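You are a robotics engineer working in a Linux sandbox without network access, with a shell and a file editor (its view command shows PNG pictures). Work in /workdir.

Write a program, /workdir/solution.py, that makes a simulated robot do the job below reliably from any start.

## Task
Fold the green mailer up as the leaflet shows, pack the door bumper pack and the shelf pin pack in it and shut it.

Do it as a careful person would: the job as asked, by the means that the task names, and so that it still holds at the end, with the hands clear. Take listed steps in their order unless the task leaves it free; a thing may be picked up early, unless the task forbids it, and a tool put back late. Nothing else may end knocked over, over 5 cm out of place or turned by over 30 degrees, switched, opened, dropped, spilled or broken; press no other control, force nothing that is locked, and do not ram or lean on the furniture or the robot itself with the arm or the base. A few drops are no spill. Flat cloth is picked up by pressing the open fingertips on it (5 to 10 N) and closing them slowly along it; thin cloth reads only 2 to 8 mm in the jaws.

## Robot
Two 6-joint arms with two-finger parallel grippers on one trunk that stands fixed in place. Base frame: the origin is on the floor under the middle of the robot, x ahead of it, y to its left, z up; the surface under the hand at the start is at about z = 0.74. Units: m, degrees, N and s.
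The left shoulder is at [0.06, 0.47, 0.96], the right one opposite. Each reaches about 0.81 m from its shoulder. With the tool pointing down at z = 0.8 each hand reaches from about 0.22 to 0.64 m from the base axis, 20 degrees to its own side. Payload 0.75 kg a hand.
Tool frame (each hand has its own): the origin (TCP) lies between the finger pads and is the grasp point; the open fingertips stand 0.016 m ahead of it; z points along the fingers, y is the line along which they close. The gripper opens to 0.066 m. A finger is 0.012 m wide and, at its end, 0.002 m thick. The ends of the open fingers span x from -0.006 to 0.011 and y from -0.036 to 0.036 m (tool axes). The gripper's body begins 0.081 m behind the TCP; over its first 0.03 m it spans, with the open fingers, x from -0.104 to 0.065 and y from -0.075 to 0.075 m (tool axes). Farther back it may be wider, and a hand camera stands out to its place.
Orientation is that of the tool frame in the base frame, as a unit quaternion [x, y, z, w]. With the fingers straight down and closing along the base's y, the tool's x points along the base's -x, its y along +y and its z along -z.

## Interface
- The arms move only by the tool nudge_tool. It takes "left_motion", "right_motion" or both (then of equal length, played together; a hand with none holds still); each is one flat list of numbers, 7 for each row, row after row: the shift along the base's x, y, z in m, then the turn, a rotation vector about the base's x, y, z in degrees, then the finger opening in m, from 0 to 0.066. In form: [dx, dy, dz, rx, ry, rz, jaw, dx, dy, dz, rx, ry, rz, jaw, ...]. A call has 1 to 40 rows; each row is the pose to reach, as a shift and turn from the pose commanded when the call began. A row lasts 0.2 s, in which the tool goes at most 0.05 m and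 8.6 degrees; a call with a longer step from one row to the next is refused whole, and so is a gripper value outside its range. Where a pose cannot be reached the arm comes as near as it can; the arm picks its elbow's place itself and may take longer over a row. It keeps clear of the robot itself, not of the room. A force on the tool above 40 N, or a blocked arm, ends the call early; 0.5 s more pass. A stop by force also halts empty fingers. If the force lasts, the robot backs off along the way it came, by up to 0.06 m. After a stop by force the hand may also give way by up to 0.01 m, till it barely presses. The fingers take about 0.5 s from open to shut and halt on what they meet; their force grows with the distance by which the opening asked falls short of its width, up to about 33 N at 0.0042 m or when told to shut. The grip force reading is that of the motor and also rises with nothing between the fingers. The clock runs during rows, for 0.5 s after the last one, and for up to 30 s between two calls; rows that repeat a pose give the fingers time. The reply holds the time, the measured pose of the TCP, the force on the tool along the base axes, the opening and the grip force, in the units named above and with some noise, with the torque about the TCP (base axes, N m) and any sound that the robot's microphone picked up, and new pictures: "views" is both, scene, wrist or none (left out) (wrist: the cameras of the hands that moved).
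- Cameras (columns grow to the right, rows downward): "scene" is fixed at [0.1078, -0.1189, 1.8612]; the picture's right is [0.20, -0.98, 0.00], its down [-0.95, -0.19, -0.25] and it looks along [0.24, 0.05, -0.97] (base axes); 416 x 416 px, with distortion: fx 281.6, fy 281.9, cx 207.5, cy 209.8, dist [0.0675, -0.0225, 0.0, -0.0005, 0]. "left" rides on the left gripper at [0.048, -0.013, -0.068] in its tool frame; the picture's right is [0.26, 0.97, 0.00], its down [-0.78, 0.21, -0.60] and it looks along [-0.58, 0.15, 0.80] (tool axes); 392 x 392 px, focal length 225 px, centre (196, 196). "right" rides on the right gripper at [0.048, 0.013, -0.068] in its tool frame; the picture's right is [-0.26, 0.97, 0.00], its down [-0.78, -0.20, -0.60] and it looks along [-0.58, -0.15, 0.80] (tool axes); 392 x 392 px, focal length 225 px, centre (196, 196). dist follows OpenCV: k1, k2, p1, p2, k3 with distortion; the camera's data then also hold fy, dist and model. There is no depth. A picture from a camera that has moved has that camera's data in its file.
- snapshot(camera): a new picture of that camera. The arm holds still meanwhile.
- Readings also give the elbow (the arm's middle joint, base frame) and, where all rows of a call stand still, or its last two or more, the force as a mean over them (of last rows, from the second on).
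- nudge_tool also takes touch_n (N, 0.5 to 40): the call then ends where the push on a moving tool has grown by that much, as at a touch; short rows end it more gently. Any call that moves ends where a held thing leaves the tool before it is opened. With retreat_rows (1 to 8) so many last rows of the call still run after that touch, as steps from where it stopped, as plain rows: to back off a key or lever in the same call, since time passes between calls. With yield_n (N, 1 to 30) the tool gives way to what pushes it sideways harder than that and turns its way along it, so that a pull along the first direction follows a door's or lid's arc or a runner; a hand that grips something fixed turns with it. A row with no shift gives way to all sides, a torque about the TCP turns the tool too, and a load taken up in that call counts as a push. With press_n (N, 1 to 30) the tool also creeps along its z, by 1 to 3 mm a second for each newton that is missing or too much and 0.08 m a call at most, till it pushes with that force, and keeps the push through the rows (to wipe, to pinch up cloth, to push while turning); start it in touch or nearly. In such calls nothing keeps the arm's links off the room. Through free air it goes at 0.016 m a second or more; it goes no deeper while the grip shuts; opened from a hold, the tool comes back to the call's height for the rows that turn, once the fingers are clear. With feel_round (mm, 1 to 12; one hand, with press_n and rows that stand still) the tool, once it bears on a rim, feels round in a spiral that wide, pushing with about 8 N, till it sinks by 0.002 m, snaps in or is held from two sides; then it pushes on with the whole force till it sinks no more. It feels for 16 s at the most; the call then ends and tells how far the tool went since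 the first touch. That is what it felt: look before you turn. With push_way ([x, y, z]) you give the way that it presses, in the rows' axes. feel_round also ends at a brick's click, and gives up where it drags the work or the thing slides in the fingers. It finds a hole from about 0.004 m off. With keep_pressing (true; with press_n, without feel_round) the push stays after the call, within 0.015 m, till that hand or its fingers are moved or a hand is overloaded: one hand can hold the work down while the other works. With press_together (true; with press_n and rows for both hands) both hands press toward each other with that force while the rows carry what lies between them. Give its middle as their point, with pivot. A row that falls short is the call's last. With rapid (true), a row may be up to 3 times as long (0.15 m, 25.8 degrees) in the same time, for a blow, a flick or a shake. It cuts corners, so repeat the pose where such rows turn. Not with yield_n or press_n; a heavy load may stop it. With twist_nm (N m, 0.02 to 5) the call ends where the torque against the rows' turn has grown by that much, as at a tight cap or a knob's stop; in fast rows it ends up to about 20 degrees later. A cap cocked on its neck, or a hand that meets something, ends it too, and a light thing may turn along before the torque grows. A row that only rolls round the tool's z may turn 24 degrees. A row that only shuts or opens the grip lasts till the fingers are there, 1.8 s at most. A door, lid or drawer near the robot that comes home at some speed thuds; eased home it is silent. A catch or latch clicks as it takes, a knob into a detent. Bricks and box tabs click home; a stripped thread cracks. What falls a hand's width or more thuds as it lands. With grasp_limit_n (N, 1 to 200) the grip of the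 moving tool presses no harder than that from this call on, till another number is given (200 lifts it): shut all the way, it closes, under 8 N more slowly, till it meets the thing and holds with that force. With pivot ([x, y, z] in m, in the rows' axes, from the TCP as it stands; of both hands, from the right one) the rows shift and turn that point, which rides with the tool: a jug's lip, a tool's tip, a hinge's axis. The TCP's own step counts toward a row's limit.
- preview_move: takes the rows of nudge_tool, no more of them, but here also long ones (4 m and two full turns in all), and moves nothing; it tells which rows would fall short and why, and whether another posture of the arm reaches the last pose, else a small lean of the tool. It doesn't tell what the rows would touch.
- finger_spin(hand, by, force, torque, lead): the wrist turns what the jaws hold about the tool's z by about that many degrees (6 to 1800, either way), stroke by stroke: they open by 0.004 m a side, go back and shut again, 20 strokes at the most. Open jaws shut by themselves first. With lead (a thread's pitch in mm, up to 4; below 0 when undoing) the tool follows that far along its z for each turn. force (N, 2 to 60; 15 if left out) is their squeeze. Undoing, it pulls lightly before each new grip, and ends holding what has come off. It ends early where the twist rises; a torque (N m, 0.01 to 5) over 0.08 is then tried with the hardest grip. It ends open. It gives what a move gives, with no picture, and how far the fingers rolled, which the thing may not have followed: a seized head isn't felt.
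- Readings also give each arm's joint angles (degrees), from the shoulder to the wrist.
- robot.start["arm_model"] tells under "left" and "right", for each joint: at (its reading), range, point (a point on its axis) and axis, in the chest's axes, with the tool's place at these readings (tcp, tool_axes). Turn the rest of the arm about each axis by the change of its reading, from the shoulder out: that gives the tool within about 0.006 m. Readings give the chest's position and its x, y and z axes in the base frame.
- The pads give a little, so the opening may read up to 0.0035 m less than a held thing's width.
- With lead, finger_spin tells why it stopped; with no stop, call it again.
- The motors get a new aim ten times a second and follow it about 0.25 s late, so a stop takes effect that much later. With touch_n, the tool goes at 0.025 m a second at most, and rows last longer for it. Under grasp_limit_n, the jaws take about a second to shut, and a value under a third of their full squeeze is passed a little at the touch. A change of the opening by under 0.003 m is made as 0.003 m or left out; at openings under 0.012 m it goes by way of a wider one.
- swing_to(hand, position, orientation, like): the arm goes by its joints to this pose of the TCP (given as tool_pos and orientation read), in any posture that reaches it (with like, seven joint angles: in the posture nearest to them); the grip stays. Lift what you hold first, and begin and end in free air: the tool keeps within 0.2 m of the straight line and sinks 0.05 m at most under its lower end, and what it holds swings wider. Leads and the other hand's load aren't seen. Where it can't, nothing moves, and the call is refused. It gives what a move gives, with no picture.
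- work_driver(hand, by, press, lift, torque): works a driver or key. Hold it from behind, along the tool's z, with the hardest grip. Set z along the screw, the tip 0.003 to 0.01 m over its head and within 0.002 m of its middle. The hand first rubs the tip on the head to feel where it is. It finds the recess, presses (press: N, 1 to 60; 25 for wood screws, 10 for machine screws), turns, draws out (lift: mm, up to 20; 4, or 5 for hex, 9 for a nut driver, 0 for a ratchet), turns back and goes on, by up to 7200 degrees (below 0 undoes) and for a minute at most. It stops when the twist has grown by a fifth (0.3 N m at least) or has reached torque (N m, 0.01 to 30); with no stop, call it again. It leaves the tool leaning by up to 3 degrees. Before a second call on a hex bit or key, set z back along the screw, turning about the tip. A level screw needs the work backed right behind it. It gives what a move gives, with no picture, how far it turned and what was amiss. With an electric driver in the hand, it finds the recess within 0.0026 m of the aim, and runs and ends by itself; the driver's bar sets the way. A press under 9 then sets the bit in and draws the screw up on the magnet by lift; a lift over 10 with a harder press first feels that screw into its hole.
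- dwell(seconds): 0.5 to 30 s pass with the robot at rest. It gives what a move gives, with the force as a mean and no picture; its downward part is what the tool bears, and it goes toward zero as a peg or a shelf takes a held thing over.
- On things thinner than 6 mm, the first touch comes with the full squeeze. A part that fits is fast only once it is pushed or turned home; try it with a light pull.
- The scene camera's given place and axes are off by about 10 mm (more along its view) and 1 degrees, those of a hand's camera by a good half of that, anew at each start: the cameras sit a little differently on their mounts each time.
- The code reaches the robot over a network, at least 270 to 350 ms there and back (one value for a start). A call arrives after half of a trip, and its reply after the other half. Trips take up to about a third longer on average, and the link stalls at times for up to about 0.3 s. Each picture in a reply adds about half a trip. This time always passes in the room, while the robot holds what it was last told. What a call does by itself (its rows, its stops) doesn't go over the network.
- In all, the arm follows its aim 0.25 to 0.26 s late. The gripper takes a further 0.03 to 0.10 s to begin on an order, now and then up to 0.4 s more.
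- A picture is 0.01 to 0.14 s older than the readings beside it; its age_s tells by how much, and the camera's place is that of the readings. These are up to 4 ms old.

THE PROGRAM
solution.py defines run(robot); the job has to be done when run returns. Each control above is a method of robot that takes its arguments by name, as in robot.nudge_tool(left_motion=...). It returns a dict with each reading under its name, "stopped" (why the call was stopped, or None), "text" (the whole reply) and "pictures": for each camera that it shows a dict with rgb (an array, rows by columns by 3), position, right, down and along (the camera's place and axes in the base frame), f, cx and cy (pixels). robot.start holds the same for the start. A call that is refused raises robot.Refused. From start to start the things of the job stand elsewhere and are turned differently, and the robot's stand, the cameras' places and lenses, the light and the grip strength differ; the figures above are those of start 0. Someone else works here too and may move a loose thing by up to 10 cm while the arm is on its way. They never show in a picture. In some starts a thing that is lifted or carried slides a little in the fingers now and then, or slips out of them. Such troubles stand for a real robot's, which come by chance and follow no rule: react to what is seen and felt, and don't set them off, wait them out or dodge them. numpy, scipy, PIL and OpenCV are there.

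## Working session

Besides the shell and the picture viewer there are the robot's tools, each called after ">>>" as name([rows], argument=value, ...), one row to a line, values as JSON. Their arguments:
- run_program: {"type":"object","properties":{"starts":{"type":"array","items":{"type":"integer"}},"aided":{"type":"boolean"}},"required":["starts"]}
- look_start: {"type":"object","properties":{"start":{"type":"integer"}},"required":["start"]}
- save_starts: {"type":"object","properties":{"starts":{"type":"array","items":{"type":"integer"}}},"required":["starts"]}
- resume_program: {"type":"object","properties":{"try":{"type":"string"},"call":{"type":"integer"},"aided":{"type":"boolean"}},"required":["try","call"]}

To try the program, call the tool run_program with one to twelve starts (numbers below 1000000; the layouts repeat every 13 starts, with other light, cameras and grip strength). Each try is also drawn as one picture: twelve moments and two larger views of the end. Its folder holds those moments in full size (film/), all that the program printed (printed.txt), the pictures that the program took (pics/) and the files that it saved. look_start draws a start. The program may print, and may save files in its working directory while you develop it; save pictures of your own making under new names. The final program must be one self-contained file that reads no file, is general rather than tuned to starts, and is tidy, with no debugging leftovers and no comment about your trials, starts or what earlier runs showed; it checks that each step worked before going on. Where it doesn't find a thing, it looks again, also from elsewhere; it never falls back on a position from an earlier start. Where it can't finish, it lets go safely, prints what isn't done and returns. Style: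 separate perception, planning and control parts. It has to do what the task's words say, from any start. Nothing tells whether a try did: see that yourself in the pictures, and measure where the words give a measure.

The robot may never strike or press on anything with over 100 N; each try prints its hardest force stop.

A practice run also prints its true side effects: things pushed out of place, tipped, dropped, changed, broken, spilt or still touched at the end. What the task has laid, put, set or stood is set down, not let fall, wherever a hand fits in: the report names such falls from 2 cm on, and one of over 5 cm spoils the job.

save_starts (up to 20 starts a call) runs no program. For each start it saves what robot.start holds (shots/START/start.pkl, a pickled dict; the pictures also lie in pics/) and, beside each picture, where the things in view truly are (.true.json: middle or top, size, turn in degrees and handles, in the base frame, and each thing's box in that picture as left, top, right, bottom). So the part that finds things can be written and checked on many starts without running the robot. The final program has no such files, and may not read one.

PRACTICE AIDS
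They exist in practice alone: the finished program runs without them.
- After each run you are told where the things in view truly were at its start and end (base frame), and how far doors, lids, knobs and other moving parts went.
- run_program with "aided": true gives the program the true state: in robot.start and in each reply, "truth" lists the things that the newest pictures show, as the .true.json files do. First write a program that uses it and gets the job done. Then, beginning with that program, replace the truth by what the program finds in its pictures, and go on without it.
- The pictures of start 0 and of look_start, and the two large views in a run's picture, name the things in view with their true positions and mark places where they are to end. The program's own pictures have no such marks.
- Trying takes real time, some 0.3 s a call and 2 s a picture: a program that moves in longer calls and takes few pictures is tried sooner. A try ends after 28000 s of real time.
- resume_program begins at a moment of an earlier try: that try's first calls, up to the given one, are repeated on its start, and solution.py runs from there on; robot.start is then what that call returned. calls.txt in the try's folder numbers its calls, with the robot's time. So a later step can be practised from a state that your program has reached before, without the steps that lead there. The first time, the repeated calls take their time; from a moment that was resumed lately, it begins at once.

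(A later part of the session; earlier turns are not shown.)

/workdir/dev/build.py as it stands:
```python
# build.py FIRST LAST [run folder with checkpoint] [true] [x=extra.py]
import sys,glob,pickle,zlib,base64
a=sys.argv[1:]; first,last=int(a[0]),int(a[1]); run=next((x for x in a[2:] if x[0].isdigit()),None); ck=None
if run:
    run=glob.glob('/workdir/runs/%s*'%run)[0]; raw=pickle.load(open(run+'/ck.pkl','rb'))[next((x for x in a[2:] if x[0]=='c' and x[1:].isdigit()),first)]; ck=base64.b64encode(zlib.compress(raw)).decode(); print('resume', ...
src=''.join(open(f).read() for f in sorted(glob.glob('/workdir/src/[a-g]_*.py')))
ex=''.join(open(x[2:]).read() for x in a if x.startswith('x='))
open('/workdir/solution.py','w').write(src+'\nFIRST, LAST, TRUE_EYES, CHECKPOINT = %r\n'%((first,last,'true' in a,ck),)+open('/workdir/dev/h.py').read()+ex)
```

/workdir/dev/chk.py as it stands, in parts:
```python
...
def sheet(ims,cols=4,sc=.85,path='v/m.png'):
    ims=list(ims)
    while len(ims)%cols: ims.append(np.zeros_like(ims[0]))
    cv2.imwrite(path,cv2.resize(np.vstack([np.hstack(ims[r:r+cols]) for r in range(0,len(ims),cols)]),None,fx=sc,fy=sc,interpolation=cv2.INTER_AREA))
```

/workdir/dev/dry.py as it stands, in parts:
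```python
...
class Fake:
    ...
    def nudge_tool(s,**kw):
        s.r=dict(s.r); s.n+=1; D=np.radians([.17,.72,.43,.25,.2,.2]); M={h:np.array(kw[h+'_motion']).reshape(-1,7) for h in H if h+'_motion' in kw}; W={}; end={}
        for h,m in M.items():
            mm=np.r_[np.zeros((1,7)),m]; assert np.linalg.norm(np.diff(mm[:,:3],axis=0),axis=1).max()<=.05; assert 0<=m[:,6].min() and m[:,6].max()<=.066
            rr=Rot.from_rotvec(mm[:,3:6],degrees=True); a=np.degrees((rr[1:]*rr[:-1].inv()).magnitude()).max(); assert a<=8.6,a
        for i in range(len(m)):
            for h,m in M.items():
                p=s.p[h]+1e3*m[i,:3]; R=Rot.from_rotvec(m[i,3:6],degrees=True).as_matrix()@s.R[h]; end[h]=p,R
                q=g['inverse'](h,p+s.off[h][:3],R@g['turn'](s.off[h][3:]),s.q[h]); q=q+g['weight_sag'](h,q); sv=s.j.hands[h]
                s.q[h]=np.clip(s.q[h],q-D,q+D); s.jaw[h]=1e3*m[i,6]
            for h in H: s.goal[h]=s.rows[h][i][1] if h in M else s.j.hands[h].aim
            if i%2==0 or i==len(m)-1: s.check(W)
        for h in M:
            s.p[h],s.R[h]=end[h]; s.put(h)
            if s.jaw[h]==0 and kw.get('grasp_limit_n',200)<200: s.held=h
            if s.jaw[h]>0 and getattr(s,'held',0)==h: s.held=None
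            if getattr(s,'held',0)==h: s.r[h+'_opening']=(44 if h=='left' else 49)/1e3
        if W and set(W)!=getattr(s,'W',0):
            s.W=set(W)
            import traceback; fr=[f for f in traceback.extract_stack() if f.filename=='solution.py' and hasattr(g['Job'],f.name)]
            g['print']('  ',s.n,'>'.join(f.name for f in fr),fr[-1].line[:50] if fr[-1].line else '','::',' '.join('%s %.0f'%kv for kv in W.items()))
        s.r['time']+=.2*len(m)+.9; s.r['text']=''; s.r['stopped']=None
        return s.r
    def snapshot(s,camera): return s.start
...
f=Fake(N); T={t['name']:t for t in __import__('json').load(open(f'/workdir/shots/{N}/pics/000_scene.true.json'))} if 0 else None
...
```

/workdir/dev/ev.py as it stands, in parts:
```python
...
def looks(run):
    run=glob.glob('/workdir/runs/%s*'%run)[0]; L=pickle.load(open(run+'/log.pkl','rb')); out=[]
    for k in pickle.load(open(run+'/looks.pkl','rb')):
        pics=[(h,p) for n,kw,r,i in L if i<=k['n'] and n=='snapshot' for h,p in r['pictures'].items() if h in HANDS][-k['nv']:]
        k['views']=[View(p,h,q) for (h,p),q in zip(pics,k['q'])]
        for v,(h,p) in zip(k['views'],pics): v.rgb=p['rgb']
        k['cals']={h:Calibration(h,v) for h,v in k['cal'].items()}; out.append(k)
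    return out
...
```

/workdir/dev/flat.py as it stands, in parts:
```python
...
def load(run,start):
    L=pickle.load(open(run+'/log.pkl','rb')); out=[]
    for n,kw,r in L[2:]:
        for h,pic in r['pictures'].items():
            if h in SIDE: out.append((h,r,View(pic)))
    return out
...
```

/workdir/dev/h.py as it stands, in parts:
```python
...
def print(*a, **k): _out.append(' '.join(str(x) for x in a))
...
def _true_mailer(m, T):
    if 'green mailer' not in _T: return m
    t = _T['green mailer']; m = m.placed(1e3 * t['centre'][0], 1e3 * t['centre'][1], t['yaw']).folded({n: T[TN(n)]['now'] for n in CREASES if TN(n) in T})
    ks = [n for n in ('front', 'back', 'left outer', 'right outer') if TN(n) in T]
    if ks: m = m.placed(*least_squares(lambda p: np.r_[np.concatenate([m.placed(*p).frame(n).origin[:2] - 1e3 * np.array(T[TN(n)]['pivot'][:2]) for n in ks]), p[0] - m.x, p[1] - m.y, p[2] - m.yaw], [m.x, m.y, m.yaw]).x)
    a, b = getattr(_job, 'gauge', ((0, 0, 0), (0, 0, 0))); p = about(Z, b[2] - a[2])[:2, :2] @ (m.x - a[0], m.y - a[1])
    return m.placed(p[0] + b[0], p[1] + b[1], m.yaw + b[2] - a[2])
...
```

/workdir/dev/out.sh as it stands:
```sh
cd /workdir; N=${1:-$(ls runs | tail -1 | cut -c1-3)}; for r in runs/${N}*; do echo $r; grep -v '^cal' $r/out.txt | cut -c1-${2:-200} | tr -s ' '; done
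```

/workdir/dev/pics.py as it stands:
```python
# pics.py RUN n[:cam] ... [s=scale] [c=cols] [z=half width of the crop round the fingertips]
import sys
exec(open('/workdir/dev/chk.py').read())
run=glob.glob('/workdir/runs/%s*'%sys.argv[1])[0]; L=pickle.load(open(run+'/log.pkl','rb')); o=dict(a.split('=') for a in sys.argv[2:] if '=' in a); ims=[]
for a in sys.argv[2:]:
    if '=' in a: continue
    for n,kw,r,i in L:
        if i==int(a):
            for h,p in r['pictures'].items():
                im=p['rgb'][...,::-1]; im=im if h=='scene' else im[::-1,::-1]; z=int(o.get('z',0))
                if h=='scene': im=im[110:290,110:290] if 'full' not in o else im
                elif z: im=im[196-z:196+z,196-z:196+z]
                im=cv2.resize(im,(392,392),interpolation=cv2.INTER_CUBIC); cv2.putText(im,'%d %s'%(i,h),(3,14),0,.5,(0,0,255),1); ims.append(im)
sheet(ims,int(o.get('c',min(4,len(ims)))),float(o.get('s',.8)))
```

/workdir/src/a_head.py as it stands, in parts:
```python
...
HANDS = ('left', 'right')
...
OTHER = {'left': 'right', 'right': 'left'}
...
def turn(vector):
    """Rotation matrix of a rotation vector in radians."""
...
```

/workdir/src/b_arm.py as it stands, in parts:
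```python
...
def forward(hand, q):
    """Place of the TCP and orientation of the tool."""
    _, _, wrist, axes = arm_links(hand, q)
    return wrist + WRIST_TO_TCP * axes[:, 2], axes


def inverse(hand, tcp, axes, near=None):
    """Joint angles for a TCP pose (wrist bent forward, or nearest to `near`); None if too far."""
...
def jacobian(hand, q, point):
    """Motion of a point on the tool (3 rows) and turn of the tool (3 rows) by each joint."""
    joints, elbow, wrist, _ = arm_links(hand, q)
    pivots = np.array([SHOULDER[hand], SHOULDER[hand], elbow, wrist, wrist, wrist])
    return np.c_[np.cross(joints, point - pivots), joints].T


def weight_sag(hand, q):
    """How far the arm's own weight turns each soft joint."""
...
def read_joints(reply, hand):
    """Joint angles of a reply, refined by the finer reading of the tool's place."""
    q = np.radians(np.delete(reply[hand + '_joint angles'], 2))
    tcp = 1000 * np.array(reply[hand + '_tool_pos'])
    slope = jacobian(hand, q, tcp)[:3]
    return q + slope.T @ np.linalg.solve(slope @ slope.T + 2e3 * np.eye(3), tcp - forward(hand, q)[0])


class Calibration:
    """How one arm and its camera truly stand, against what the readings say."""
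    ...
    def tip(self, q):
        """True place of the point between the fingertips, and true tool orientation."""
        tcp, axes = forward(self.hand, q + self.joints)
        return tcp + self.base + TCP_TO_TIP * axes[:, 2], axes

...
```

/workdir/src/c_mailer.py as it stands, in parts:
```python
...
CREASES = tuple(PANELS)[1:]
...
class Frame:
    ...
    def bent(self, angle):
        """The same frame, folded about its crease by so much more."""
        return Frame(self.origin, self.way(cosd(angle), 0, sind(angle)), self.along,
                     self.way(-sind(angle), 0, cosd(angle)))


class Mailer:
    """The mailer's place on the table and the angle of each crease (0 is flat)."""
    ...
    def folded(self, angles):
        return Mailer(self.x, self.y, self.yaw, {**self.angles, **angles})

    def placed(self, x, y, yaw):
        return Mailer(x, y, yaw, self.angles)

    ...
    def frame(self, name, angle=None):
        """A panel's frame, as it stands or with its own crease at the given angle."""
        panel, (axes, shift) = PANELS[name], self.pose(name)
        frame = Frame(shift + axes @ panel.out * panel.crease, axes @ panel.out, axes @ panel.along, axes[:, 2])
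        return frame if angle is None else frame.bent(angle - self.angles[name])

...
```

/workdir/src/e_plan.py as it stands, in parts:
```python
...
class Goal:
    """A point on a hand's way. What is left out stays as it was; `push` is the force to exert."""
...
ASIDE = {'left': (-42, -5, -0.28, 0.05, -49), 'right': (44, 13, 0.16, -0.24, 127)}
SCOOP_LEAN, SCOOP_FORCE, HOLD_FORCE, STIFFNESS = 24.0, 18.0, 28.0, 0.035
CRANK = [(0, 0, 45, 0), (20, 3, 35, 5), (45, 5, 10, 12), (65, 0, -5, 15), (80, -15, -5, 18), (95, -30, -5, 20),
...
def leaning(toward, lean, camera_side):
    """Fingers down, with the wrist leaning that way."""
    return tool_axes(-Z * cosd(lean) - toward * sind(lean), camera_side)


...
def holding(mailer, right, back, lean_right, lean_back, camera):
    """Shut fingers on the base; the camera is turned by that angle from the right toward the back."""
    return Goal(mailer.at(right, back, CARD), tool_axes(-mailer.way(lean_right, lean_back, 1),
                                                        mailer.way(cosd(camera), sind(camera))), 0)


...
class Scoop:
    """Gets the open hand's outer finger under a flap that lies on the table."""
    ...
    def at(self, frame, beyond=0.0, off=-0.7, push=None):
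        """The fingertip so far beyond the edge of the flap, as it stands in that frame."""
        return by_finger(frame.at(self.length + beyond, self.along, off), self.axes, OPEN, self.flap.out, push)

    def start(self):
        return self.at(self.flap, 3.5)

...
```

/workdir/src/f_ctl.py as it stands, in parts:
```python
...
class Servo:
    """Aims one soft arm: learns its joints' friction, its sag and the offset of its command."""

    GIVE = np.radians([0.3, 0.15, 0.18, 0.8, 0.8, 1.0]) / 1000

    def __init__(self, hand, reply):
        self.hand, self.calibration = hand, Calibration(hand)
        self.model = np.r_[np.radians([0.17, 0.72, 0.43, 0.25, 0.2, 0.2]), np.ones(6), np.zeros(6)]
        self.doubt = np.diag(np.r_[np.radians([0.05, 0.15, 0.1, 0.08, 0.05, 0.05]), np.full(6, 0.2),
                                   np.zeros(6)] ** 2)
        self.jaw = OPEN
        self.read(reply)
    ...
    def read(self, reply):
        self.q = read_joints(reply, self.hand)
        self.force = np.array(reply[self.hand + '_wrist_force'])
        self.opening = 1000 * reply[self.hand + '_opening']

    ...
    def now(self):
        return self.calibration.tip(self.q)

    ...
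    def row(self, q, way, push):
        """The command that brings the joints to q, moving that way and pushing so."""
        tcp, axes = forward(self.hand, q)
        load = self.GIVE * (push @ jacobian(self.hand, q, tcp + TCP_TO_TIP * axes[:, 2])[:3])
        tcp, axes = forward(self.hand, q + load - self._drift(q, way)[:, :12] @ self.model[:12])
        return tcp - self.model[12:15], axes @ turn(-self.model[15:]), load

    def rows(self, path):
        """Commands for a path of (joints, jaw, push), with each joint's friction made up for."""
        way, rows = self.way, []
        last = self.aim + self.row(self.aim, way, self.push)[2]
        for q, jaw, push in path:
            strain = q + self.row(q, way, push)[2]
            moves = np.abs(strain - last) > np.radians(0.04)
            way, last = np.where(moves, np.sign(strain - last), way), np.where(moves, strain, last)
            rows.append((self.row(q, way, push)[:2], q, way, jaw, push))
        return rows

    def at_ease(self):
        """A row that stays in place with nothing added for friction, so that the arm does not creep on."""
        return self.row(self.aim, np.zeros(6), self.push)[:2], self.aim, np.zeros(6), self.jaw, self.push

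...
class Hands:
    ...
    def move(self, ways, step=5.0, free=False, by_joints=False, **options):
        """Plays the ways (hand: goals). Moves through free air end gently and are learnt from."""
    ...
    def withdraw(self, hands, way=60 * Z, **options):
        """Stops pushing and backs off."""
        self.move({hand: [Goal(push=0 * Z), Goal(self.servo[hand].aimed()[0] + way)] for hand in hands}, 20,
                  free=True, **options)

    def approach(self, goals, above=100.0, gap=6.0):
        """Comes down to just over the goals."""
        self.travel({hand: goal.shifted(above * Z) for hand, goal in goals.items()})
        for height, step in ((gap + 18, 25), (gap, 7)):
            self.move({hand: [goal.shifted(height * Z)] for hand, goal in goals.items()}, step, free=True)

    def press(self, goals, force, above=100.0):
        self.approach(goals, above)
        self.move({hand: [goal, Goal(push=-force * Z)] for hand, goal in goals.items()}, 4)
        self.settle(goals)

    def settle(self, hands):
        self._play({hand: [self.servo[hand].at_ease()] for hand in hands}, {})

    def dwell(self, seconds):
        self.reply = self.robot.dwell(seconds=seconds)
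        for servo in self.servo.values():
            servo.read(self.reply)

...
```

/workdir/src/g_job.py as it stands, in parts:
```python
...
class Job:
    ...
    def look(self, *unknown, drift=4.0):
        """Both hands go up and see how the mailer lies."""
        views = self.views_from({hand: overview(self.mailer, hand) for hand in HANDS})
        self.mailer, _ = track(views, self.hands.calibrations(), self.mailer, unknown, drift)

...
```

```bash
cd /workdir; sh dev/out.sh
```

```text
runs/028_start4
== step 3 fold the front wall call 73 t 193
82 SEEN @413 86 -80.3 | err 0.5 -0.0 -0.6 
87 scooped @412 88 -80.0 | miss [13.5 30.7 8.4] F [ 0. 0.2 -1.9] op 65.8
90 held @413 88 -79.9 | miss [ 6.3 11.8 3. ] F [ 2.4 -2. -0.1] op 65.8
95 SEEN @413 88 -79.9 | err 0.1 0.5 -0.2 
== step 4 fold the back wall call 95 t 252
106 SEEN @363 49 -86.3 front=-2 | err 0.4 0.6 -0.2 
117 SEEN @342 38 -88.5 front=-3 | err 0.4 0.5 0.1 
126 SEEN @340 37 -88.8 front=-3 | err -0.3 1.2 -0.1 
131 scooped @340 36 -88.9 lw=26 | miss [-0.7 3.7 2.6] F [-8.1 -2.4 -0.6] op 66.0
133 pinched @342 38 -90.5 lw=10 | miss [-0.2 0. -0.9] F [0.4 1.2 0.5] op 0.0
140 SEEN @341 33 -88.9 front=-3 lw=10 | err -1.2 -4.6 1.3 
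145 held @342 37 -90.0 lw=10 | miss [ -4.7 -7.2 -16.7] F [-0.2 2. -2. ] op 0.0
152 SEEN @342 38 -90.1 front=-2 lw=10 | err 0.3 0.6 -0.0 
== step 5 fold the ears in call 152 t 394
162 SEEN @332 34 -97.1 front=-3 lw=10 | err -10.2 -3.5 -6.8 
166 held @342 37 -90.1 | miss [0.8 1.6 0.2] F [-1. -1.4 1.2] op 0.0
172 SEEN @342 37 -90.2 front=-3 lfe=88 lw=10 | err 0.1 0.1 -0.1 lfe+88
176 held @342 37 -90.1 lw=10 | miss [ 2.9 -3.8 -1.4] F [-2.1 -1.8 1.5] op 0.0
183 SEEN @343 38 -90.2 front=-2 back=-2 lid=2 lw=11 | err 0.6 0.4 -0.1 
192 SEEN @342 38 -89.8 back=-2 lid=2 lw=11 | err -0.2 0.5 0.3 
196 held @342 37 -90.1 | miss [-0.6 -0.8 -0.2] F [ 2.5 -0.4 1.4] op 0.0
202 SEEN @342 37 -90.1 lw=11 rfe=88 | err -0.2 0.2 -0.0 rfe+88
206 held @342 37 -90.1 | miss [-0.6 -3.9 -1.5] F [ 1.4 -2. 0.6] op 0.0
212 SEEN @343 37 -90.1 lfe=-2 lbe=-2 lw=11 rbe=-4 | err 0.8 0.4 0.1 rbe-4
== step 6 fold the outer side walls call 212 t 557
222 SEEN @341 37 -90.5 front=-2 lfe=-2 lw=9 rfe=-3 rbe=-4 | err -1.2 0.7 -0.4 rbe-4
227 scooped @343 35 -90.3 | miss [14. -2.2 7.2] F [-0.8 0.4 -2.5] op 65.8
231 held @342 34 -90.3 | miss [ 0.6 0.8 -0.2] F [-1.5 -2. 0.4] op 65.8
237 SEEN @343 35 -90.3 lfe=-2 lbe=-3 lo=-2 lt=11 li=-9 lw=11 rbe=-3 | err 0.6 0.7 -0.1 lt+11 li-9
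246 SEEN @341 34 -90.0 front=-2 lfe=-2 lbe=-3 lo=-2 lt=11 li=-9 lw=10 rfe=-2 | err -1.6 -0.4 0.2 lt+11 li-9
251 scooped @344 43 -89.9 | miss [-17.9 -1.2 9.9] F [-0.2 1.8 -1.3] op 66.0
255 held @343 43 -90.0 | miss [-0.5 -0.1 -1.8] F [ 3.5 -2.1 0.7] op 66.0
260 SEEN @344 44 -90.1 lbe=-3 lo=-2 lt=12 li=-8 lw=10 rfe=-2 rbe=-2 ro=-4 rt=11 ri=-4 | err 0.8 0.5 -0.1 lbe-3 lt+12 li-8 ro-4 rt+11 ri-4
== end call 260 t 681
```

```bash
cd /workdir; python3 dev/pics.py 028 82 87 126 131 133 222 227 246 c=4 s=.85; cat > dev/tr.py <<'E'
# tr.py RUN hand from to : true tip and force after each call, in the mailer frame
import sys
exec(open('/workdir/dev/chk.py').read())
run=glob.glob('/workdir/runs/%s*'%sys.argv[1])[0]; L=pickle.load(open(run+'/log.pkl','rb')); K=pickle.load(open(run+'/looks.pkl','rb')); CK=pickle.load(open(run+'/ck.pkl','rb'))
a,b=int(sys.argv[3]),int(sys.argv[4]); k=min(K,key=lambda k:abs(k['n']-a)); m=Mailer(*k.get('true',k['m'])); M=np.array([m.right,m.back,Z])
for n,kw,r,i in L:
    if a<=i<=b and n!='snapshot':
        o=[i,n[:5],len(next(iter(kw.values())))//7 if n=='nudge_tool' else '']
        for h in ([sys.argv[2]] if sys.argv[2] in HANDS else HANDS):
            c=Calibration(h,k['cal'][h]); t,R=c.tip(read_joints(r,h)); o+=[h[0],M@(t-m.at()),'F',M@r[h+'_wrist_force'],'op %.1f'%(1e3*r[h+'_opening'])]
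            if 'c%d'%i in CK: S=pickle.loads(CK['c%d'%i])['S'][h]; o+=['aim',M@(c.tip(S['aim'])[0]-m.at())]
        print(' '.join(' '.join(map(str,o)).split()))
E
python3 dev/tr.py 028 right 80 88; python3 dev/tr.py 028 left 124 133;  python3 dev/tr.py 028 left 220 227; python3 dev/tr.py 028 right 244 251; cat dev/e16.py
```

```text
80 nudge 5 r [ 29.3 -99.3 52. ] F [-1.8 0.4 1.5] op 65.8 aim [ 29.3 -99.3 52. ]
81 nudge 5 r [ 29.3 -99. 34.5] F [-0.6 0.5 1.3] op 65.8
83 nudge 5 r [ 29.8 -101. 19.4] F [0.5 0. 1.6] op 65.8 aim [ 29.8 -101. 19.4]
84 nudge 5 r [ 29.5 -100.4 15.4] F [ 0.1 -0.9 8. ] op 65.3 aim [ 29. -99.8 14.2]
85 nudge 6 r [ 26.9 -96.5 15.9] F [ 11.7 -18.7 10.3] op 66.0 aim [ 29. -94.3 14.2]
86 nudge 12 r [ 42.7 -58.3 48.3] F [ 0. 0.2 -1.9] op 65.8
88 nudge 17 r [ 36.5 -11.5 63.1] F [ 5.7 -4.6 -0.1] op 65.8 aim [ 29.7 -22.7 60.3]
124 nudge 5 l [-122.7 199.4 53.8] F [-0.3 1.5 1.4] op 65.8 aim [-122.7 199.4 53.8]
125 nudge 5 l [-122.6 199.2 34.3] F [-0.2 0.4 0.8] op 65.8
127 nudge 5 l [-120.7 200.6 21.9] F [-2.5 -2.7 2.3] op 65.8 aim [-120.7 200.6 21.9]
128 nudge 7 l [-120.9 198.4 14.8] F [-2.4 -2. 5.8] op 65.3 aim [-120.6 198. 14.2]
129 nudge 6 l [-116.3 200.7 15.4] F [-13.8 -6.8 6.9] op 66.0 aim [-115.1 198. 14.2]
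130 nudge 12 l [-111.2 201.7 39. ] F [-8.1 -2.4 -0.6] op 66.0
132 nudge 13 l [-108.7 197.8 16.2] F [0.4 1.2 0.5] op 0.0
220 nudge 4 l [-208.5 0.9 53.6] F [0.1 1.2 1.4] op 65.8 aim [-208.5 0.9 53.6]
221 nudge 5 l [-208.5 0.7 34.3] F [-0.8 0.7 1.8] op 65.8
223 nudge 5 l [-208.2 0.1 21.1] F [-0.2 0.6 1.2] op 65.8 aim [-208.2 0.1 21.1]
224 nudge 6 l [-208.3 0.1 14.8] F [-0.3 -1.4 8.4] op 65.3 aim [-208.1 0.4 14.2]
225 nudge 6 l [-205.2 1.5 15.1] F [-13.6 -4.5 8.2] op 66.0 aim [-202.6 0.4 14.2]
226 nudge 12 l [-183.3 -1.9 46.3] F [-0.8 0.4 -2.5] op 65.8
244 nudge 5 r [207.4 -0.8 51.9] F [-0.7 0.6 2.2] op 66.0 aim [207.4 -0.8 51.9]
245 nudge 5 r [207.1 -1.3 34.3] F [-1. 0.8 1.5] op 66.0
247 nudge 5 r [208.2 -1.2 18.9] F [-1.3 1.8 1.4] op 66.0 aim [208.2 -1.2 18.9]
248 nudge 5 r [208.4 0. 14.7] F [-1.6 2.2 8.5] op 65.1 aim [207.8 -0.6 14.2]
249 nudge 6 r [202.2 1. 15.5] F [ 8.7 -1.5 2.7] op 66.0 aim [202.3 -0.6 14.2]
250 nudge 12 r [179.2 -2. 49.1] F [-0.2 1.8 -1.3] op 66.0
def _exp(s):
    hands = s.hands; r = hands.robot
    def tm(h):
        if r.dry: return s.mailer
        r.fresh = {}; r.snapshot(camera=h); return _true_mailer(s.mailer, r.fresh)
    for h, name, trials in (('left', 'left inner', ((22, 18, 11), (22, 24, 11), (12, 18, 11), (30, 18, 11), (22, 12, 11), (22, 18, 60))),
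                            ('right', 'right inner', ((22, 18, 11), (22, 24, 11), (30, 18, 11), (36, 18, 11), (30, 18, 60)))):
        o = OTHER[h]; hands.press({o: holding(s.mailer, -30 * SIDE[h], 0, -.4 * SIDE[h], 0, -90)}, 28); first = True
        for lean, force, top in trials:
            m = tm(o) if first else k; f = m.frame(name, 0); sc = Scoop(m, name, 0, -m.back); sc.axes = leaning(f.out, lean, -m.back)
            def st():
                k = tm(h); g = k.frame(name); p, R = hands[h].now()
                d = p + hands[h].opening / 2 * R[:, 1] * np.sign(R[:, 1] @ f.out) - g.at(sc.length, 0)
                return k, '%.0f/%.0f/%.0f(%.1f,%.1f F%.0f)' % (k[h + ' outer'], k[h + ' top'], k[name], d @ g.out, d @ g.normal, hands[h].force @ f.out)
            hands.approach({h: sc.at(0, 3.5)}, 100 if first else 26); first = False
            hands.move({h: [sc.at(0, 3.5), Goal(push=-3 * Z), Goal()]}, 2)
            hands.move({h: [sc.at(0, -2, push=-force * f.out - 5 * Z), Goal()], o: [Goal(push=-28 * Z + 8 * f.out)]}, 1.5); t = [st()[1]]
            for part in ((0, 3, 7, 11), (15, 20, 25), (30, 35, 40), (45, 50, 55, 60)):
                if part[-1] > top: break
                hands.move({h: [sc.at(a, -2, push=-force * f.out + (-2 if a == 0 else a / 15) * Z) for a in part]}, 6); t.append(st()[1])
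            hands.dwell(2); t.append(st()[1])
            hands.move({h: [Goal(push=0 * Z), sc.at(min(top, 30), 16), sc.hover()], o: [Goal(push=-28 * Z)]}, 8); k, x = st()
            print(h[0], (lean, force), *t, x[:x.index('(')], '@%.0f %.0f %.1f' % (k.x, k.y, k.yaw))
        s.mailer = k; hands.withdraw(HANDS, 80 * Z); s.look()
Job.pinch_wing = _exp
```

View /workdir/v/m.png

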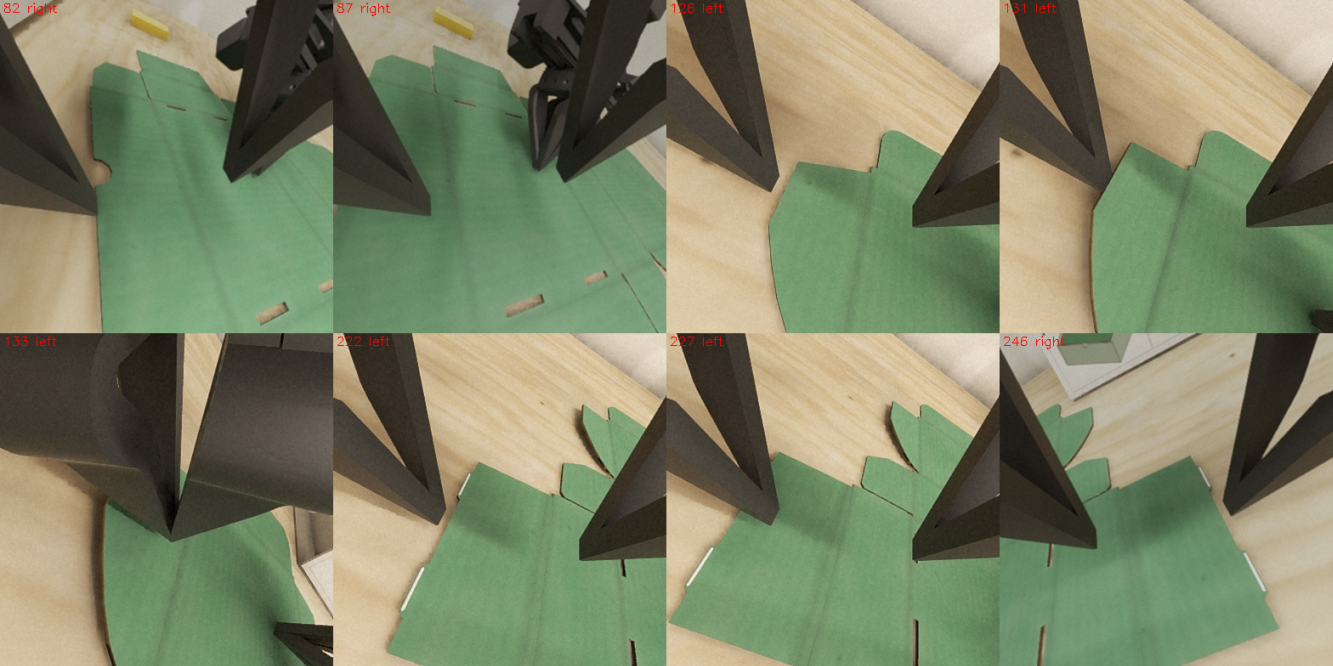

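```bash
cd /workdir; sh dev/out.sh 027 260; python3 dev/tr.py 027 both 73 92 | cut -c1-220; python3 dev/tr.py 028 both 216 227| cut -c1-220;  python3 dev/tr.py 028 both 240 251| cut -c1-220
```

```text
runs/027_start4
== step 3 take the lid call 73 t 193
l (22, 18) 0/0/0(0.0,-0.4 F13) 2/4/3(0.2,-0.8 F9) 0/6/6(0.3,-0.7 F9) 1/1/1 @413 83 -80.2
l (22, 24) 1/1/1(-0.5,-2.7 F12) -0/9/9(-0.7,-3.6 F10) 2/10/10(-3.4,-7.7 F7) 0/1/1 @415 79 -81.1
l (12, 18) 0/1/1(-0.1,-2.4 F15) 3/4/4(0.2,-2.4 F9) 1/6/6(0.1,-2.3 F8) 0/1/1 @418 76 -82.2
l (30, 18) 0/1/1(-0.7,-1.9 F15) 9/5/5(-13.1,-11.1 F1) 9/6/5(-14.1,-11.2 F2) 0/1/1 @418 75 -82.4
l (22, 12) 0/1/1(-0.2,-2.6 F10) 2/4/3(-0.8,-2.7 F7) 2/4/4(-0.6,-2.6 F7) 0/1/1 @418 75 -82.8
l (22, 18) 0/1/1(-0.5,-2.6 F13) 2/4/4(-0.5,-2.9 F8) 11/10/9(-13.2,-11.0 F2) 18/12/11(-17.0,-9.1 F3) 28/13/12(-26.7,-6.0 F2) 30/12/10(-27.4,-6.3 F2) 12/2/1 @420 73 -83.3
161 TRUE @420 74 -83.5 lo=12 lt=2
r (22, 18) 0/0/-0(-0.7,-0.3 F14) 2/2/2(-0.0,-0.2 F9) 2/4/4(-0.2,-0.3 F10) 1/1/1 @420 76 -82.8
r (22, 24) 1/1/1(-1.8,-3.5 F11) 8/8/8(-6.0,-17.1 F8) 12/9/9(-20.8,-14.3 F3) -0/1/1 @420 82 -82.5
r (30, 18) 0/1/1(-1.1,-1.7 F10) 10/7/7(-18.4,-14.4 F2) 10/7/7(-21.6,-13.4 F2) 0/1/1 @420 82 -82.3
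r (36, 18) 6/3/3(-18.7,-15.9 F4) 11/6/5(-23.4,-12.2 F0) 12/6/6(-23.7,-11.9 F-0) 0/1/1 @420 82 -82.5
r (30, 18) 0/1/1(-1.8,-3.0 F10) 10/6/6(-17.9,-13.5 F3) 15/9/8(-21.8,-10.5 F1) 22/10/9(-23.5,-7.6 F1) 33/9/8(-30.0,-2.7 F1) 34/9/8(-30.1,-2.8 F1) 15/1/1 @420 83 -82.5
237 TRUE @420 83 -82.5 lo=12 ro=15
== end call 237 t 461
74 nudge 20 l [-166.4 -37.8 272.3] F [ 0.1 -0.3 -2.1] op 65.8 aim [-166.6 -38.4 269.6] r [ 16.5 -2.1 105.5] F [ 5.2 -5.6 0.1] op 0.0 aim [ 16.5 -2.1 105.5]
75 nudge 6 l [-166.4 -37.6 272.8] F [-0.4 1. -1.3] op 65.8 aim [-166.6 -38.4 269.6] r [16.4 -6.4 26.6] F [-1.9 0.8 1.3] op 0.0 aim [16.4 -6.4 26.6]
76 nudge 5 l [-166.3 -37.5 273.3] F [-0.3 0.5 -0.6] op 65.8 aim [-166.6 -38.4 269.6] r [15.6 -3. 10.6] F [ 3.3 -3.8 1.4] op 0.0 aim [15.6 -3. 10.6]
77 nudge 9 l [-166.3 -37.3 273.8] F [-0.1 0.3 -1.5] op 65.8 aim [-166.6 -38.4 269.6] r [17.6 -3.9 4.2] F [-7.9 8.3 25.1] op 0.0 aim [16.8 -4.1 3. ]
78 nudge 1 l [-166.4 -37.2 273.8] F [ 1.3 0.4 -1.3] op 65.8 r [18.5 -4.2 4.1] F [-1.9 0.5 17.2] op 0.0
80 nudge 17 l [-218.2 -19.6 111.5] F [0.1 0.4 2. ] op 65.8 aim [-218.2 -19.6 111.5] r [18.5 -4.2 4.1] F [-0.5 0.5 19.1] op 0.0 aim [16.8 -4.1 3. ]
81 nudge 5 l [-216.7 -21.1 37.3] F [0.8 1. 1.7] op 65.8 aim [-216.7 -21.1 37.3] r [18.5 -4.2 4.1] F [-0.9 1.3 18.9] op 0.0 aim [16.8 -4.1 3. ]
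82 nudge 5 l [-220.1 -21.4 19.4] F [-0.2 -0.1 1.3] op 65.8 aim [-220.1 -21.4 19.4] r [18.5 -4.2 4.1] F [-1.5 1.3 18.6] op 0.0 aim [16.8 -4.1 3. ]
83 nudge 6 l [-219. -21.4 13.4] F [0.7 1.1 7.7] op 65.1 aim [-218. -20.5 13.3] r [18.4 -4.2 4.1] F [-2.7 1.6 16.9] op 0.0 aim [16.8 -4.1 3. ]
84 nudge 6 l [-214.5 -21.3 13.6] F [-13. -6. 6.] op 66.0 r [18.5 -4.3 4.1] F [ 9. -5.1 15.6] op 0.0
86 nudge 4 l [-212.8 -20. 26.1] F [-9. -3.3 -2. ] op 66.0 r [18.9 -3.9 4.1] F [ 6.6 -4.5 14. ] op 0.0
88 dwell l [-212.4 -18.7 27.1] F [-9.2 -1.9 -2.8] op 66.0 r [19. -3.6 4.2] F [ 8.1 -3.5 15.6] op 0.0
90 nudge 10 l [-227.8 -19.7 38.1] F [ 1.3 0.5 -2.4] op 65.8 r [18.9 -3.4 4. ] F [-2. 1.5 26.5] op 0.0
92 nudge 4 l [-217.4 -18.8 43.3] F [-0.1 -0.3 -3.2] op 65.8 aim [-217.4 -18.8 43.3] r [19. -3.4 4. ] F [-1.4 1.2 27.3] op 0.0 aim [16.8 -4.1 3. ]
216 nudge 5 l [-152.2 -43.9 270.7] F [1.6 1.6 0.1] op 65.8 aim [-151.6 -43.4 269.3] r [42.8 13.9 8.4] F [ 4. -1.6 0.4] op 0.0 aim [42.8 13.9 8.4]
217 nudge 9 l [-152.4 -43.9 270.7] F [ 2. 1. -0.5] op 65.8 aim [-151.6 -43.4 269.3] r [42.5 13.9 4.2] F [-5. 3.1 25.5] op 0.0 aim [43.6 13.9 3. ]
218 nudge 1 l [-152.4 -43.9 270.7] F [ 0.6 2. -0.7] op 65.8 aim [-151.6 -43.4 269.3] r [43.1 13.5 4.4] F [-4.7 3.4 19.6] op 0.0 aim [43.6 13.9 3. ]
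219 nudge 19 l [-207.4 1.3 101.6] F [-0.1 0.4 1.2] op 65.8 aim [-207.4 1.3 101.6] r [43.1 13.6 4.3] F [-3.6 0.8 20. ] op 0.0 aim [43.6 13.9 3. ]
220 nudge 4 l [-208.1 0.1 53.6] F [0.1 1.2 1.4] op 65.8 aim [-208.1 0.1 53.6] r [43.1 13.6 4.3] F [-3.7 1.9 19.5] op 0.0 aim [43.6 13.9 3. ]
221 nudge 5 l [-208.1 -0.1 34.3] F [-0.8 0.7 1.8] op 65.8 r [43.1 13.5 4.3] F [-2.2 1.8 19.9] op 0.0
223 nudge 5 l [-207.8 -0.8 21.1] F [-0.2 0.6 1.2] op 65.8 aim [-207.8 -0.8 21.1] r [43.1 13.5 4.3] F [-3. 0.7 19.9] op 0.0 aim [43.6 13.9 3. ]
224 nudge 6 l [-207.9 -0.7 14.8] F [-0.3 -1.4 8.4] op 65.3 aim [-207.7 -0.4 14.2] r [43.1 13.6 4.3] F [-4.5 2.2 18.3] op 0.0 aim [43.6 13.9 3. ]
225 nudge 6 l [-204.8 0.7 15.1] F [-13.6 -4.6 8.2] op 66.0 aim [-202.2 -0.5 14.2] r [41.5 13.7 4.5] F [ 5.3 -0.6 13.5] op 0.0 aim [43.6 13.9 3. ]
226 nudge 12 l [-182.9 -2.6 46.3] F [-0.8 0.4 -2.5] op 65.8 r [40.7 13.7 4.7] F [ 3.5 1.4 11.6] op 0.0
240 nudge 5 l [-43.1 -4.4 9.5] F [0.2 0.5 1.6] op 0.0 aim [-43.1 -4.4 9.5] r [150.2 -42.7 269.8] F [-2.6 1.3 -0.7] op 66.0 aim [149. -41.9 269.5]
241 nudge 9 l [-43.8 -4.7 4.5] F [ 2.4 0.6 21.1] op 0.0 aim [-42.7 -4.3 3. ] r [150.3 -42.8 269.9] F [-1.6 1.5 -0.4] op 66.0 aim [149. -41.9 269.5]
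242 nudge 1 l [-43.7 -4.7 4.4] F [ 2.1 1.8 19.7] op 0.0 aim [-42.7 -4.3 3. ] r [150.5 -42.9 269.9] F [-1.4 1. 0.3] op 66.0 aim [149. -41.9 269.5]
243 nudge 18 l [-43.6 -4.7 4.4] F [ 1.6 2. 19.5] op 0.0 aim [-42.7 -4.3 3. ] r [206.3 -0.4 103.5] F [-0.5 0.1 1.9] op 66.0 aim [206.3 -0.4 103.5]
244 nudge 5 l [-43.6 -4.7 4.4] F [ 1.8 0.9 18.3] op 0.0 aim [-42.7 -4.3 3. ] r [207.4 -0.2 51.9] F [-0.7 0.6 2.2] op 66.0 aim [207.4 -0.2 51.9]
245 nudge 5 l [-43.7 -4.7 4.4] F [ 1.6 1.4 17.9] op 0.0 r [207.1 -0.7 34.3] F [-1. 0.8 1.5] op 66.0
247 nudge 5 l [-43.7 -4.7 4.4] F [ 1.5 0.8 18.1] op 0.0 aim [-42.7 -4.3 3. ] r [208.2 -0.6 18.9] F [-1.3 1.8 1.4] op 66.0 aim [208.2 -0.6 18.9]
248 nudge 5 l [-43.6 -4.7 4.4] F [ 1.4 1.8 16.7] op 0.0 aim [-42.7 -4.3 3. ] r [208.4 0.6 14.7] F [-1.6 2.2 8.5] op 65.1 aim [207.8 0. 14.2]
249 nudge 6 l [-41.5 -3.8 4.6] F [-3.9 -0.7 11.3] op 0.0 aim [-42.7 -4.3 3. ] r [202.2 1.6 15.5] F [ 8.7 -1.5 2.7] op 66.0 aim [202.3 -0. 14.2]
250 nudge 12 l [-41.1 -4. 4.4] F [-2.7 0.3 7.2] op 0.0 r [179.2 -1.4 49.1] F [-0.2 1.8 -1.3] op 66.0
```

```bash
cd /workdir
cat > dev/give.py <<'E'
import sys
exec(open('/workdir/dev/chk.py').read())
R={h:[] for h in HANDS}
for run in sys.argv[1:]:
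    run=glob.glob('/workdir/runs/%s*'%run)[0]; L=pickle.load(open(run+'/log.pkl','rb')); CK=pickle.load(open(run+'/ck.pkl','rb'))
    for n,kw,r,i in L:
        if 'c%d'%i in CK and n in('nudge_tool','dwell'):
            S=pickle.loads(CK['c%d'%i])['S']
            for h in HANDS:
                s=S[h]; q=read_joints(r,h); tcp,ax=s['command']; qc=inverse(h,tcp+s['model'][12:15],ax@turn(s['model'][15:]),q)
                d=np.degrees(qc+weight_sag(h,q)*s['model'][6:12]-q); J=jacobian(h,q,forward(h,q)[0]); tau=-(np.array(r[h+'_wrist_force'])@J[:3]/1000+np.array(r[h+'_ft_torque'])@J[3:])
                R[h].append(np.r_[d,tau])
for h in HANDS:
    A=np.array(R[h]); print(h,len(A))
    for j in range(6):
        p=np.polyfit(A[:,6+j],A[:,j],1); print(j,'deg/Nm %.3f off %.2f res %.2f'%(p[0],p[1],np.std(A[:,j]-np.polyval(p,A[:,6+j]))),'range %.1f %.1f'%(A[:,6+j].min(),A[:,6+j].max()))
E
python3 dev/give.py 026 027 028
```

```text
left 168
0 deg/Nm 0.549 off -0.02 res 0.24 range -0.8 4.3
1 deg/Nm 0.228 off 0.06 res 0.53 range -1.3 15.6
2 deg/Nm 0.206 off 0.05 res 0.24 range -3.2 9.1
3 deg/Nm 0.760 off 0.03 res 0.28 range -2.3 1.7
4 deg/Nm 0.322 off -0.05 res 0.23 range -1.9 2.1
5 deg/Nm 3.587 off -0.04 res 0.31 range -0.1 0.1
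right 168
0 deg/Nm 0.506 off -0.01 res 0.24 range -4.7 2.6
1 deg/Nm 0.221 off 0.13 res 0.57 range -1.6 18.4
2 deg/Nm 0.192 off -0.00 res 0.31 range -3.9 12.2
3 deg/Nm 0.665 off 0.03 res 0.25 range -2.0 0.8
4 deg/Nm 0.401 off 0.05 res 0.27 range -3.1 4.5
5 deg/Nm 3.159 off -0.04 res 0.29 range -0.1 0.1
```

```bash
cd /workdir; cat >> dev/give.py <<'E'
ims=[]
for j in range(5):
    im=np.full((300,300,3),255,'u1'); A=np.vstack([R[h] for h in HANDS]); x0,x1=A[:,6+j].min(),A[:,6+j].max(); y0,y1=A[:,j].min(),A[:,j].max()
    P=lambda x,y:(int(10+280*(x-x0)/(x1-x0)),int(290-280*(y-y0)/(y1-y0)))
    cv2.line(im,P(x0,0),P(x1,0),(180,)*3); cv2.line(im,P(0,y0),P(0,y1),(180,)*3)
    for h,c in zip(HANDS,((200,0,0),(0,0,200))):
        for a in R[h]: cv2.circle(im,P(a[6+j],a[j]),1,c,-1)
    cv2.putText(im,'j%d x %.1f..%.1f y %.1f..%.1f'%(j,x0,x1,y0,y1),(5,12),0,.4,(0,0,0)); ims.append(im)
sheet(ims,5,1)
E
python3 dev/give.py 026 027 028 >/dev/null
```

```text
(no output)
```

View /workdir/v/m.png

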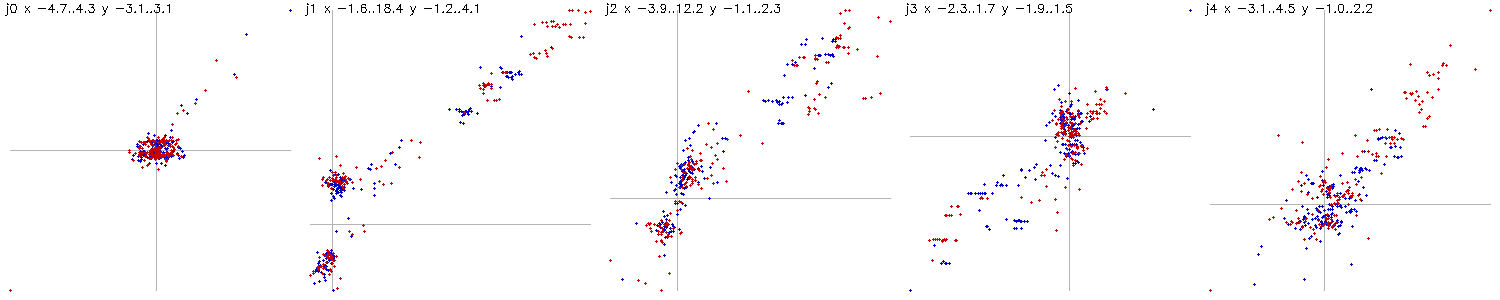

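```bash
cd /workdir; python3 - <<'E'
p='src/f_ctl.py'; s=open(p).read()
s=s.replace("[0.3, 0.15, 0.18, 0.8, 0.8, 1.0]","[0.58, 0.225, 0.19, 0.68, 0.42, 3.0]")
a=s.index("    def rows(self, path):"); b=s.index("    def at_ease")
s=s[:a]+'''    def rows(self, path):
        """Commands for a path of (joints, jaw, push). Each joint's friction is made up for, but not while the hand
        pushes on the spot: there the joints would creep on."""
        way, mark, last, rows = self.way, self.aim, self.aim, []
        for q, jaw, push in path:
            moves = np.abs(q - mark) > np.radians(0.04)
            way, mark = np.where(moves, np.sign(q - mark), way), np.where(moves, q, mark)
            if push.any() and np.abs(q - last).max() < 1e-5:
                way = np.zeros(6)
            rows.append((self.row(q, way, push), q, way, jaw, push))
            last = q
        return rows

'''+s[b:]
s=s.replace("return tcp - self.model[12:15], axes @ turn(-self.model[15:]), load","return tcp - self.model[12:15], axes @ turn(-self.model[15:])")
s=s.replace("self.row(self.aim, np.zeros(6), self.push)[:2]","self.row(self.aim, np.zeros(6), self.push)")
s=s.replace("Goal(push=-force * Z)] for hand, goal in goals.items()}, 4)\n        self.settle(goals)\n","Goal(push=-force * Z)] for hand, goal in goals.items()}, 4)\n")
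open(p,'w').write(s)
p='src/e_plan.py'; s=open(p).read()
s=s.replace("24.0, 18.0, 28.0, 0.035","24.0, 13.0, 26.0, 0.035")
open(p,'w').write(s)
E
cat > dev/e17.py <<'E'
def _exp(s):
    hands = s.hands; r = hands.robot
    def tm(h):
        if r.dry: return s.mailer
        r.fresh = {}; r.snapshot(camera=h); return _true_mailer(s.mailer, r.fresh)
    V = ((24, 12, 3, 1.5), (24, 12, 3, 0), (24, 8, 3, 1.5), (24, 17, 3, 1.5), (14, 12, 3, 1.5))
    for h, name, hold, along, cam, trials in (
        ('right', 'front', (-6, 20, -0.58, 0.24, 0), 30, s.mailer.right, V),
        ('left', 'left inner', (-30, 0, .4, 0, -90), 0, -s.mailer.back, V + ((34, 12, 3, 1.5), (46, 12, 5, 2))),
        ('right', 'right inner', (30, 0, -.4, 0, -90), 0, -s.mailer.back, V + ((34, 12, 3, 1.5), (46, 16, 7, 2)))):
        o = OTHER[h]; hold = hold if name == 'front' else (-hold[0],) + hold[1:]
        hands.press({o: holding(s.mailer, *hold)}, HOLD_FORCE); first = True; print(name, 'holder F', hands[o].force)
        for lean, force, down, wait in trials:
            m = tm(o) if first else k; f = m.frame(name, 0); sc = Scoop(m, name, along, cam); sc.axes = leaning(f.out, lean, cam)
            def st(k):
                g = k.frame(name); p, R = hands[h].now()
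                d = p + hands[h].opening / 2 * R[:, 1] * np.sign(R[:, 1] @ f.out) - g.at(sc.length, 0)
                return '(%.1f,%.1f F%.0f,%.0f)' % (d @ g.out, d @ g.normal, hands[h].force @ f.out, hands[h].force[2])
            hands.approach({h: sc.start()}, 100 if first else 26); first = False
            hands.move({h: [sc.start(), Goal(push=-down * Z), Goal()]}, 2); t = [st(m)]
            hands.move({h: [sc.at(f, -2, push=-force * f.out - down * Z), Goal()], o: [Goal(push=-HOLD_FORCE * Z + 6 * f.out)]}, 1.5); t.append(st(m))
            if wait: hands.dwell(wait); t.append(st(m))
            hands.move({h: [sc.at(f.bent(a), -2, push=-force * f.out + (a / 12 if a else -1) * Z) for a in (0, 1.5, 3, 5)]}, 6); k = tm(h)
            t += ['edge %.1f' % (k.frame(name).at(sc.length)[2] - 741.5), st(k), 'H%.0f' % hands[o].force[2]]
            hands.move({h: [Goal(push=0 * Z), sc.at(f.bent(5), 12), sc.at(f, 12, 20)], o: [Goal(push=-HOLD_FORCE * Z)]}, 8); k = tm(h)
            print((lean, force, down, wait), *t, 'rest %.1f' % (k.frame(name).at(sc.length)[2] - 741.5), '@%.0f %.0f %.1f' % (k.x, k.y, k.yaw))
        s.mailer = k.placed(k.x, k.y, k.yaw).folded(dict.fromkeys(CREASES, 0.0)); hands.withdraw(HANDS, 80 * Z); s.look()
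Job.front_wall = _exp
E
python3 dev/build.py 3 3 022 true x=dev/e17.py; python3 dev/dry.py 4 | grep -v '^(' | cut -c1-160
```

```text
resume 022_start4 call 73
rkdir/dev/dry.py", line 65, in nudge_tool
    g['print']('  ',s.n,'>'.join(f.name for f in fr),fr[-1].line[:50] if fr[-1].line else '','::',' '.join('%s %.0f'%kv for kv in W.items()))
                                                                         ~~^^^^
IndexError: list index out of range

== step 3 fold the front wall call 73 t 0
front holder F [0.1 0.6 0.1]
left inner holder F [-0.2  0.7 -0.9]
right inner holder F [0.1 0.6 0.1]
in g
    r = f(**kw); s.n += 1; _log.append((n, kw, r, s.n)); T = _truth(r); _T.update(T); s.fresh.update(T)
  File "/workdir/dev/dry.py", line 65, in nudge_tool
    g['print']('  ',s.n,'>'.join(f.name for f in fr),fr[-1].line[:50] if fr[-1].line else '','::',' '.join('%s %.0f'%kv for kv in W.items()))
                                                                         ~~^^^^
IndexError: list index out of range

dry 145 calls 340 s
```

```bash
cd /workdir; sed -i "s/if f.filename=='solution.py' and hasattr(g\['Job'\],f.name)\]/if f.filename=='solution.py' and (hasattr(g['Job'],f.name) or f.name=='_exp')]/" dev/dry.py; python3 dev/dry.py 4 | grep -v '^(' | cut -c1-160
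```

```text
== step 3 fold the front wall call 73 t 0
front holder F [0.1 0.6 0.1]
left inner holder F [-0.2  0.7 -0.9]
right inner holder F [0.1 0.6 0.1]
   145 _exp hands.approach({h: sc.start()}, 100 if first else  :: r/LEAFLET -3
== end call 246 t 361
dry 151 calls 361 s
```

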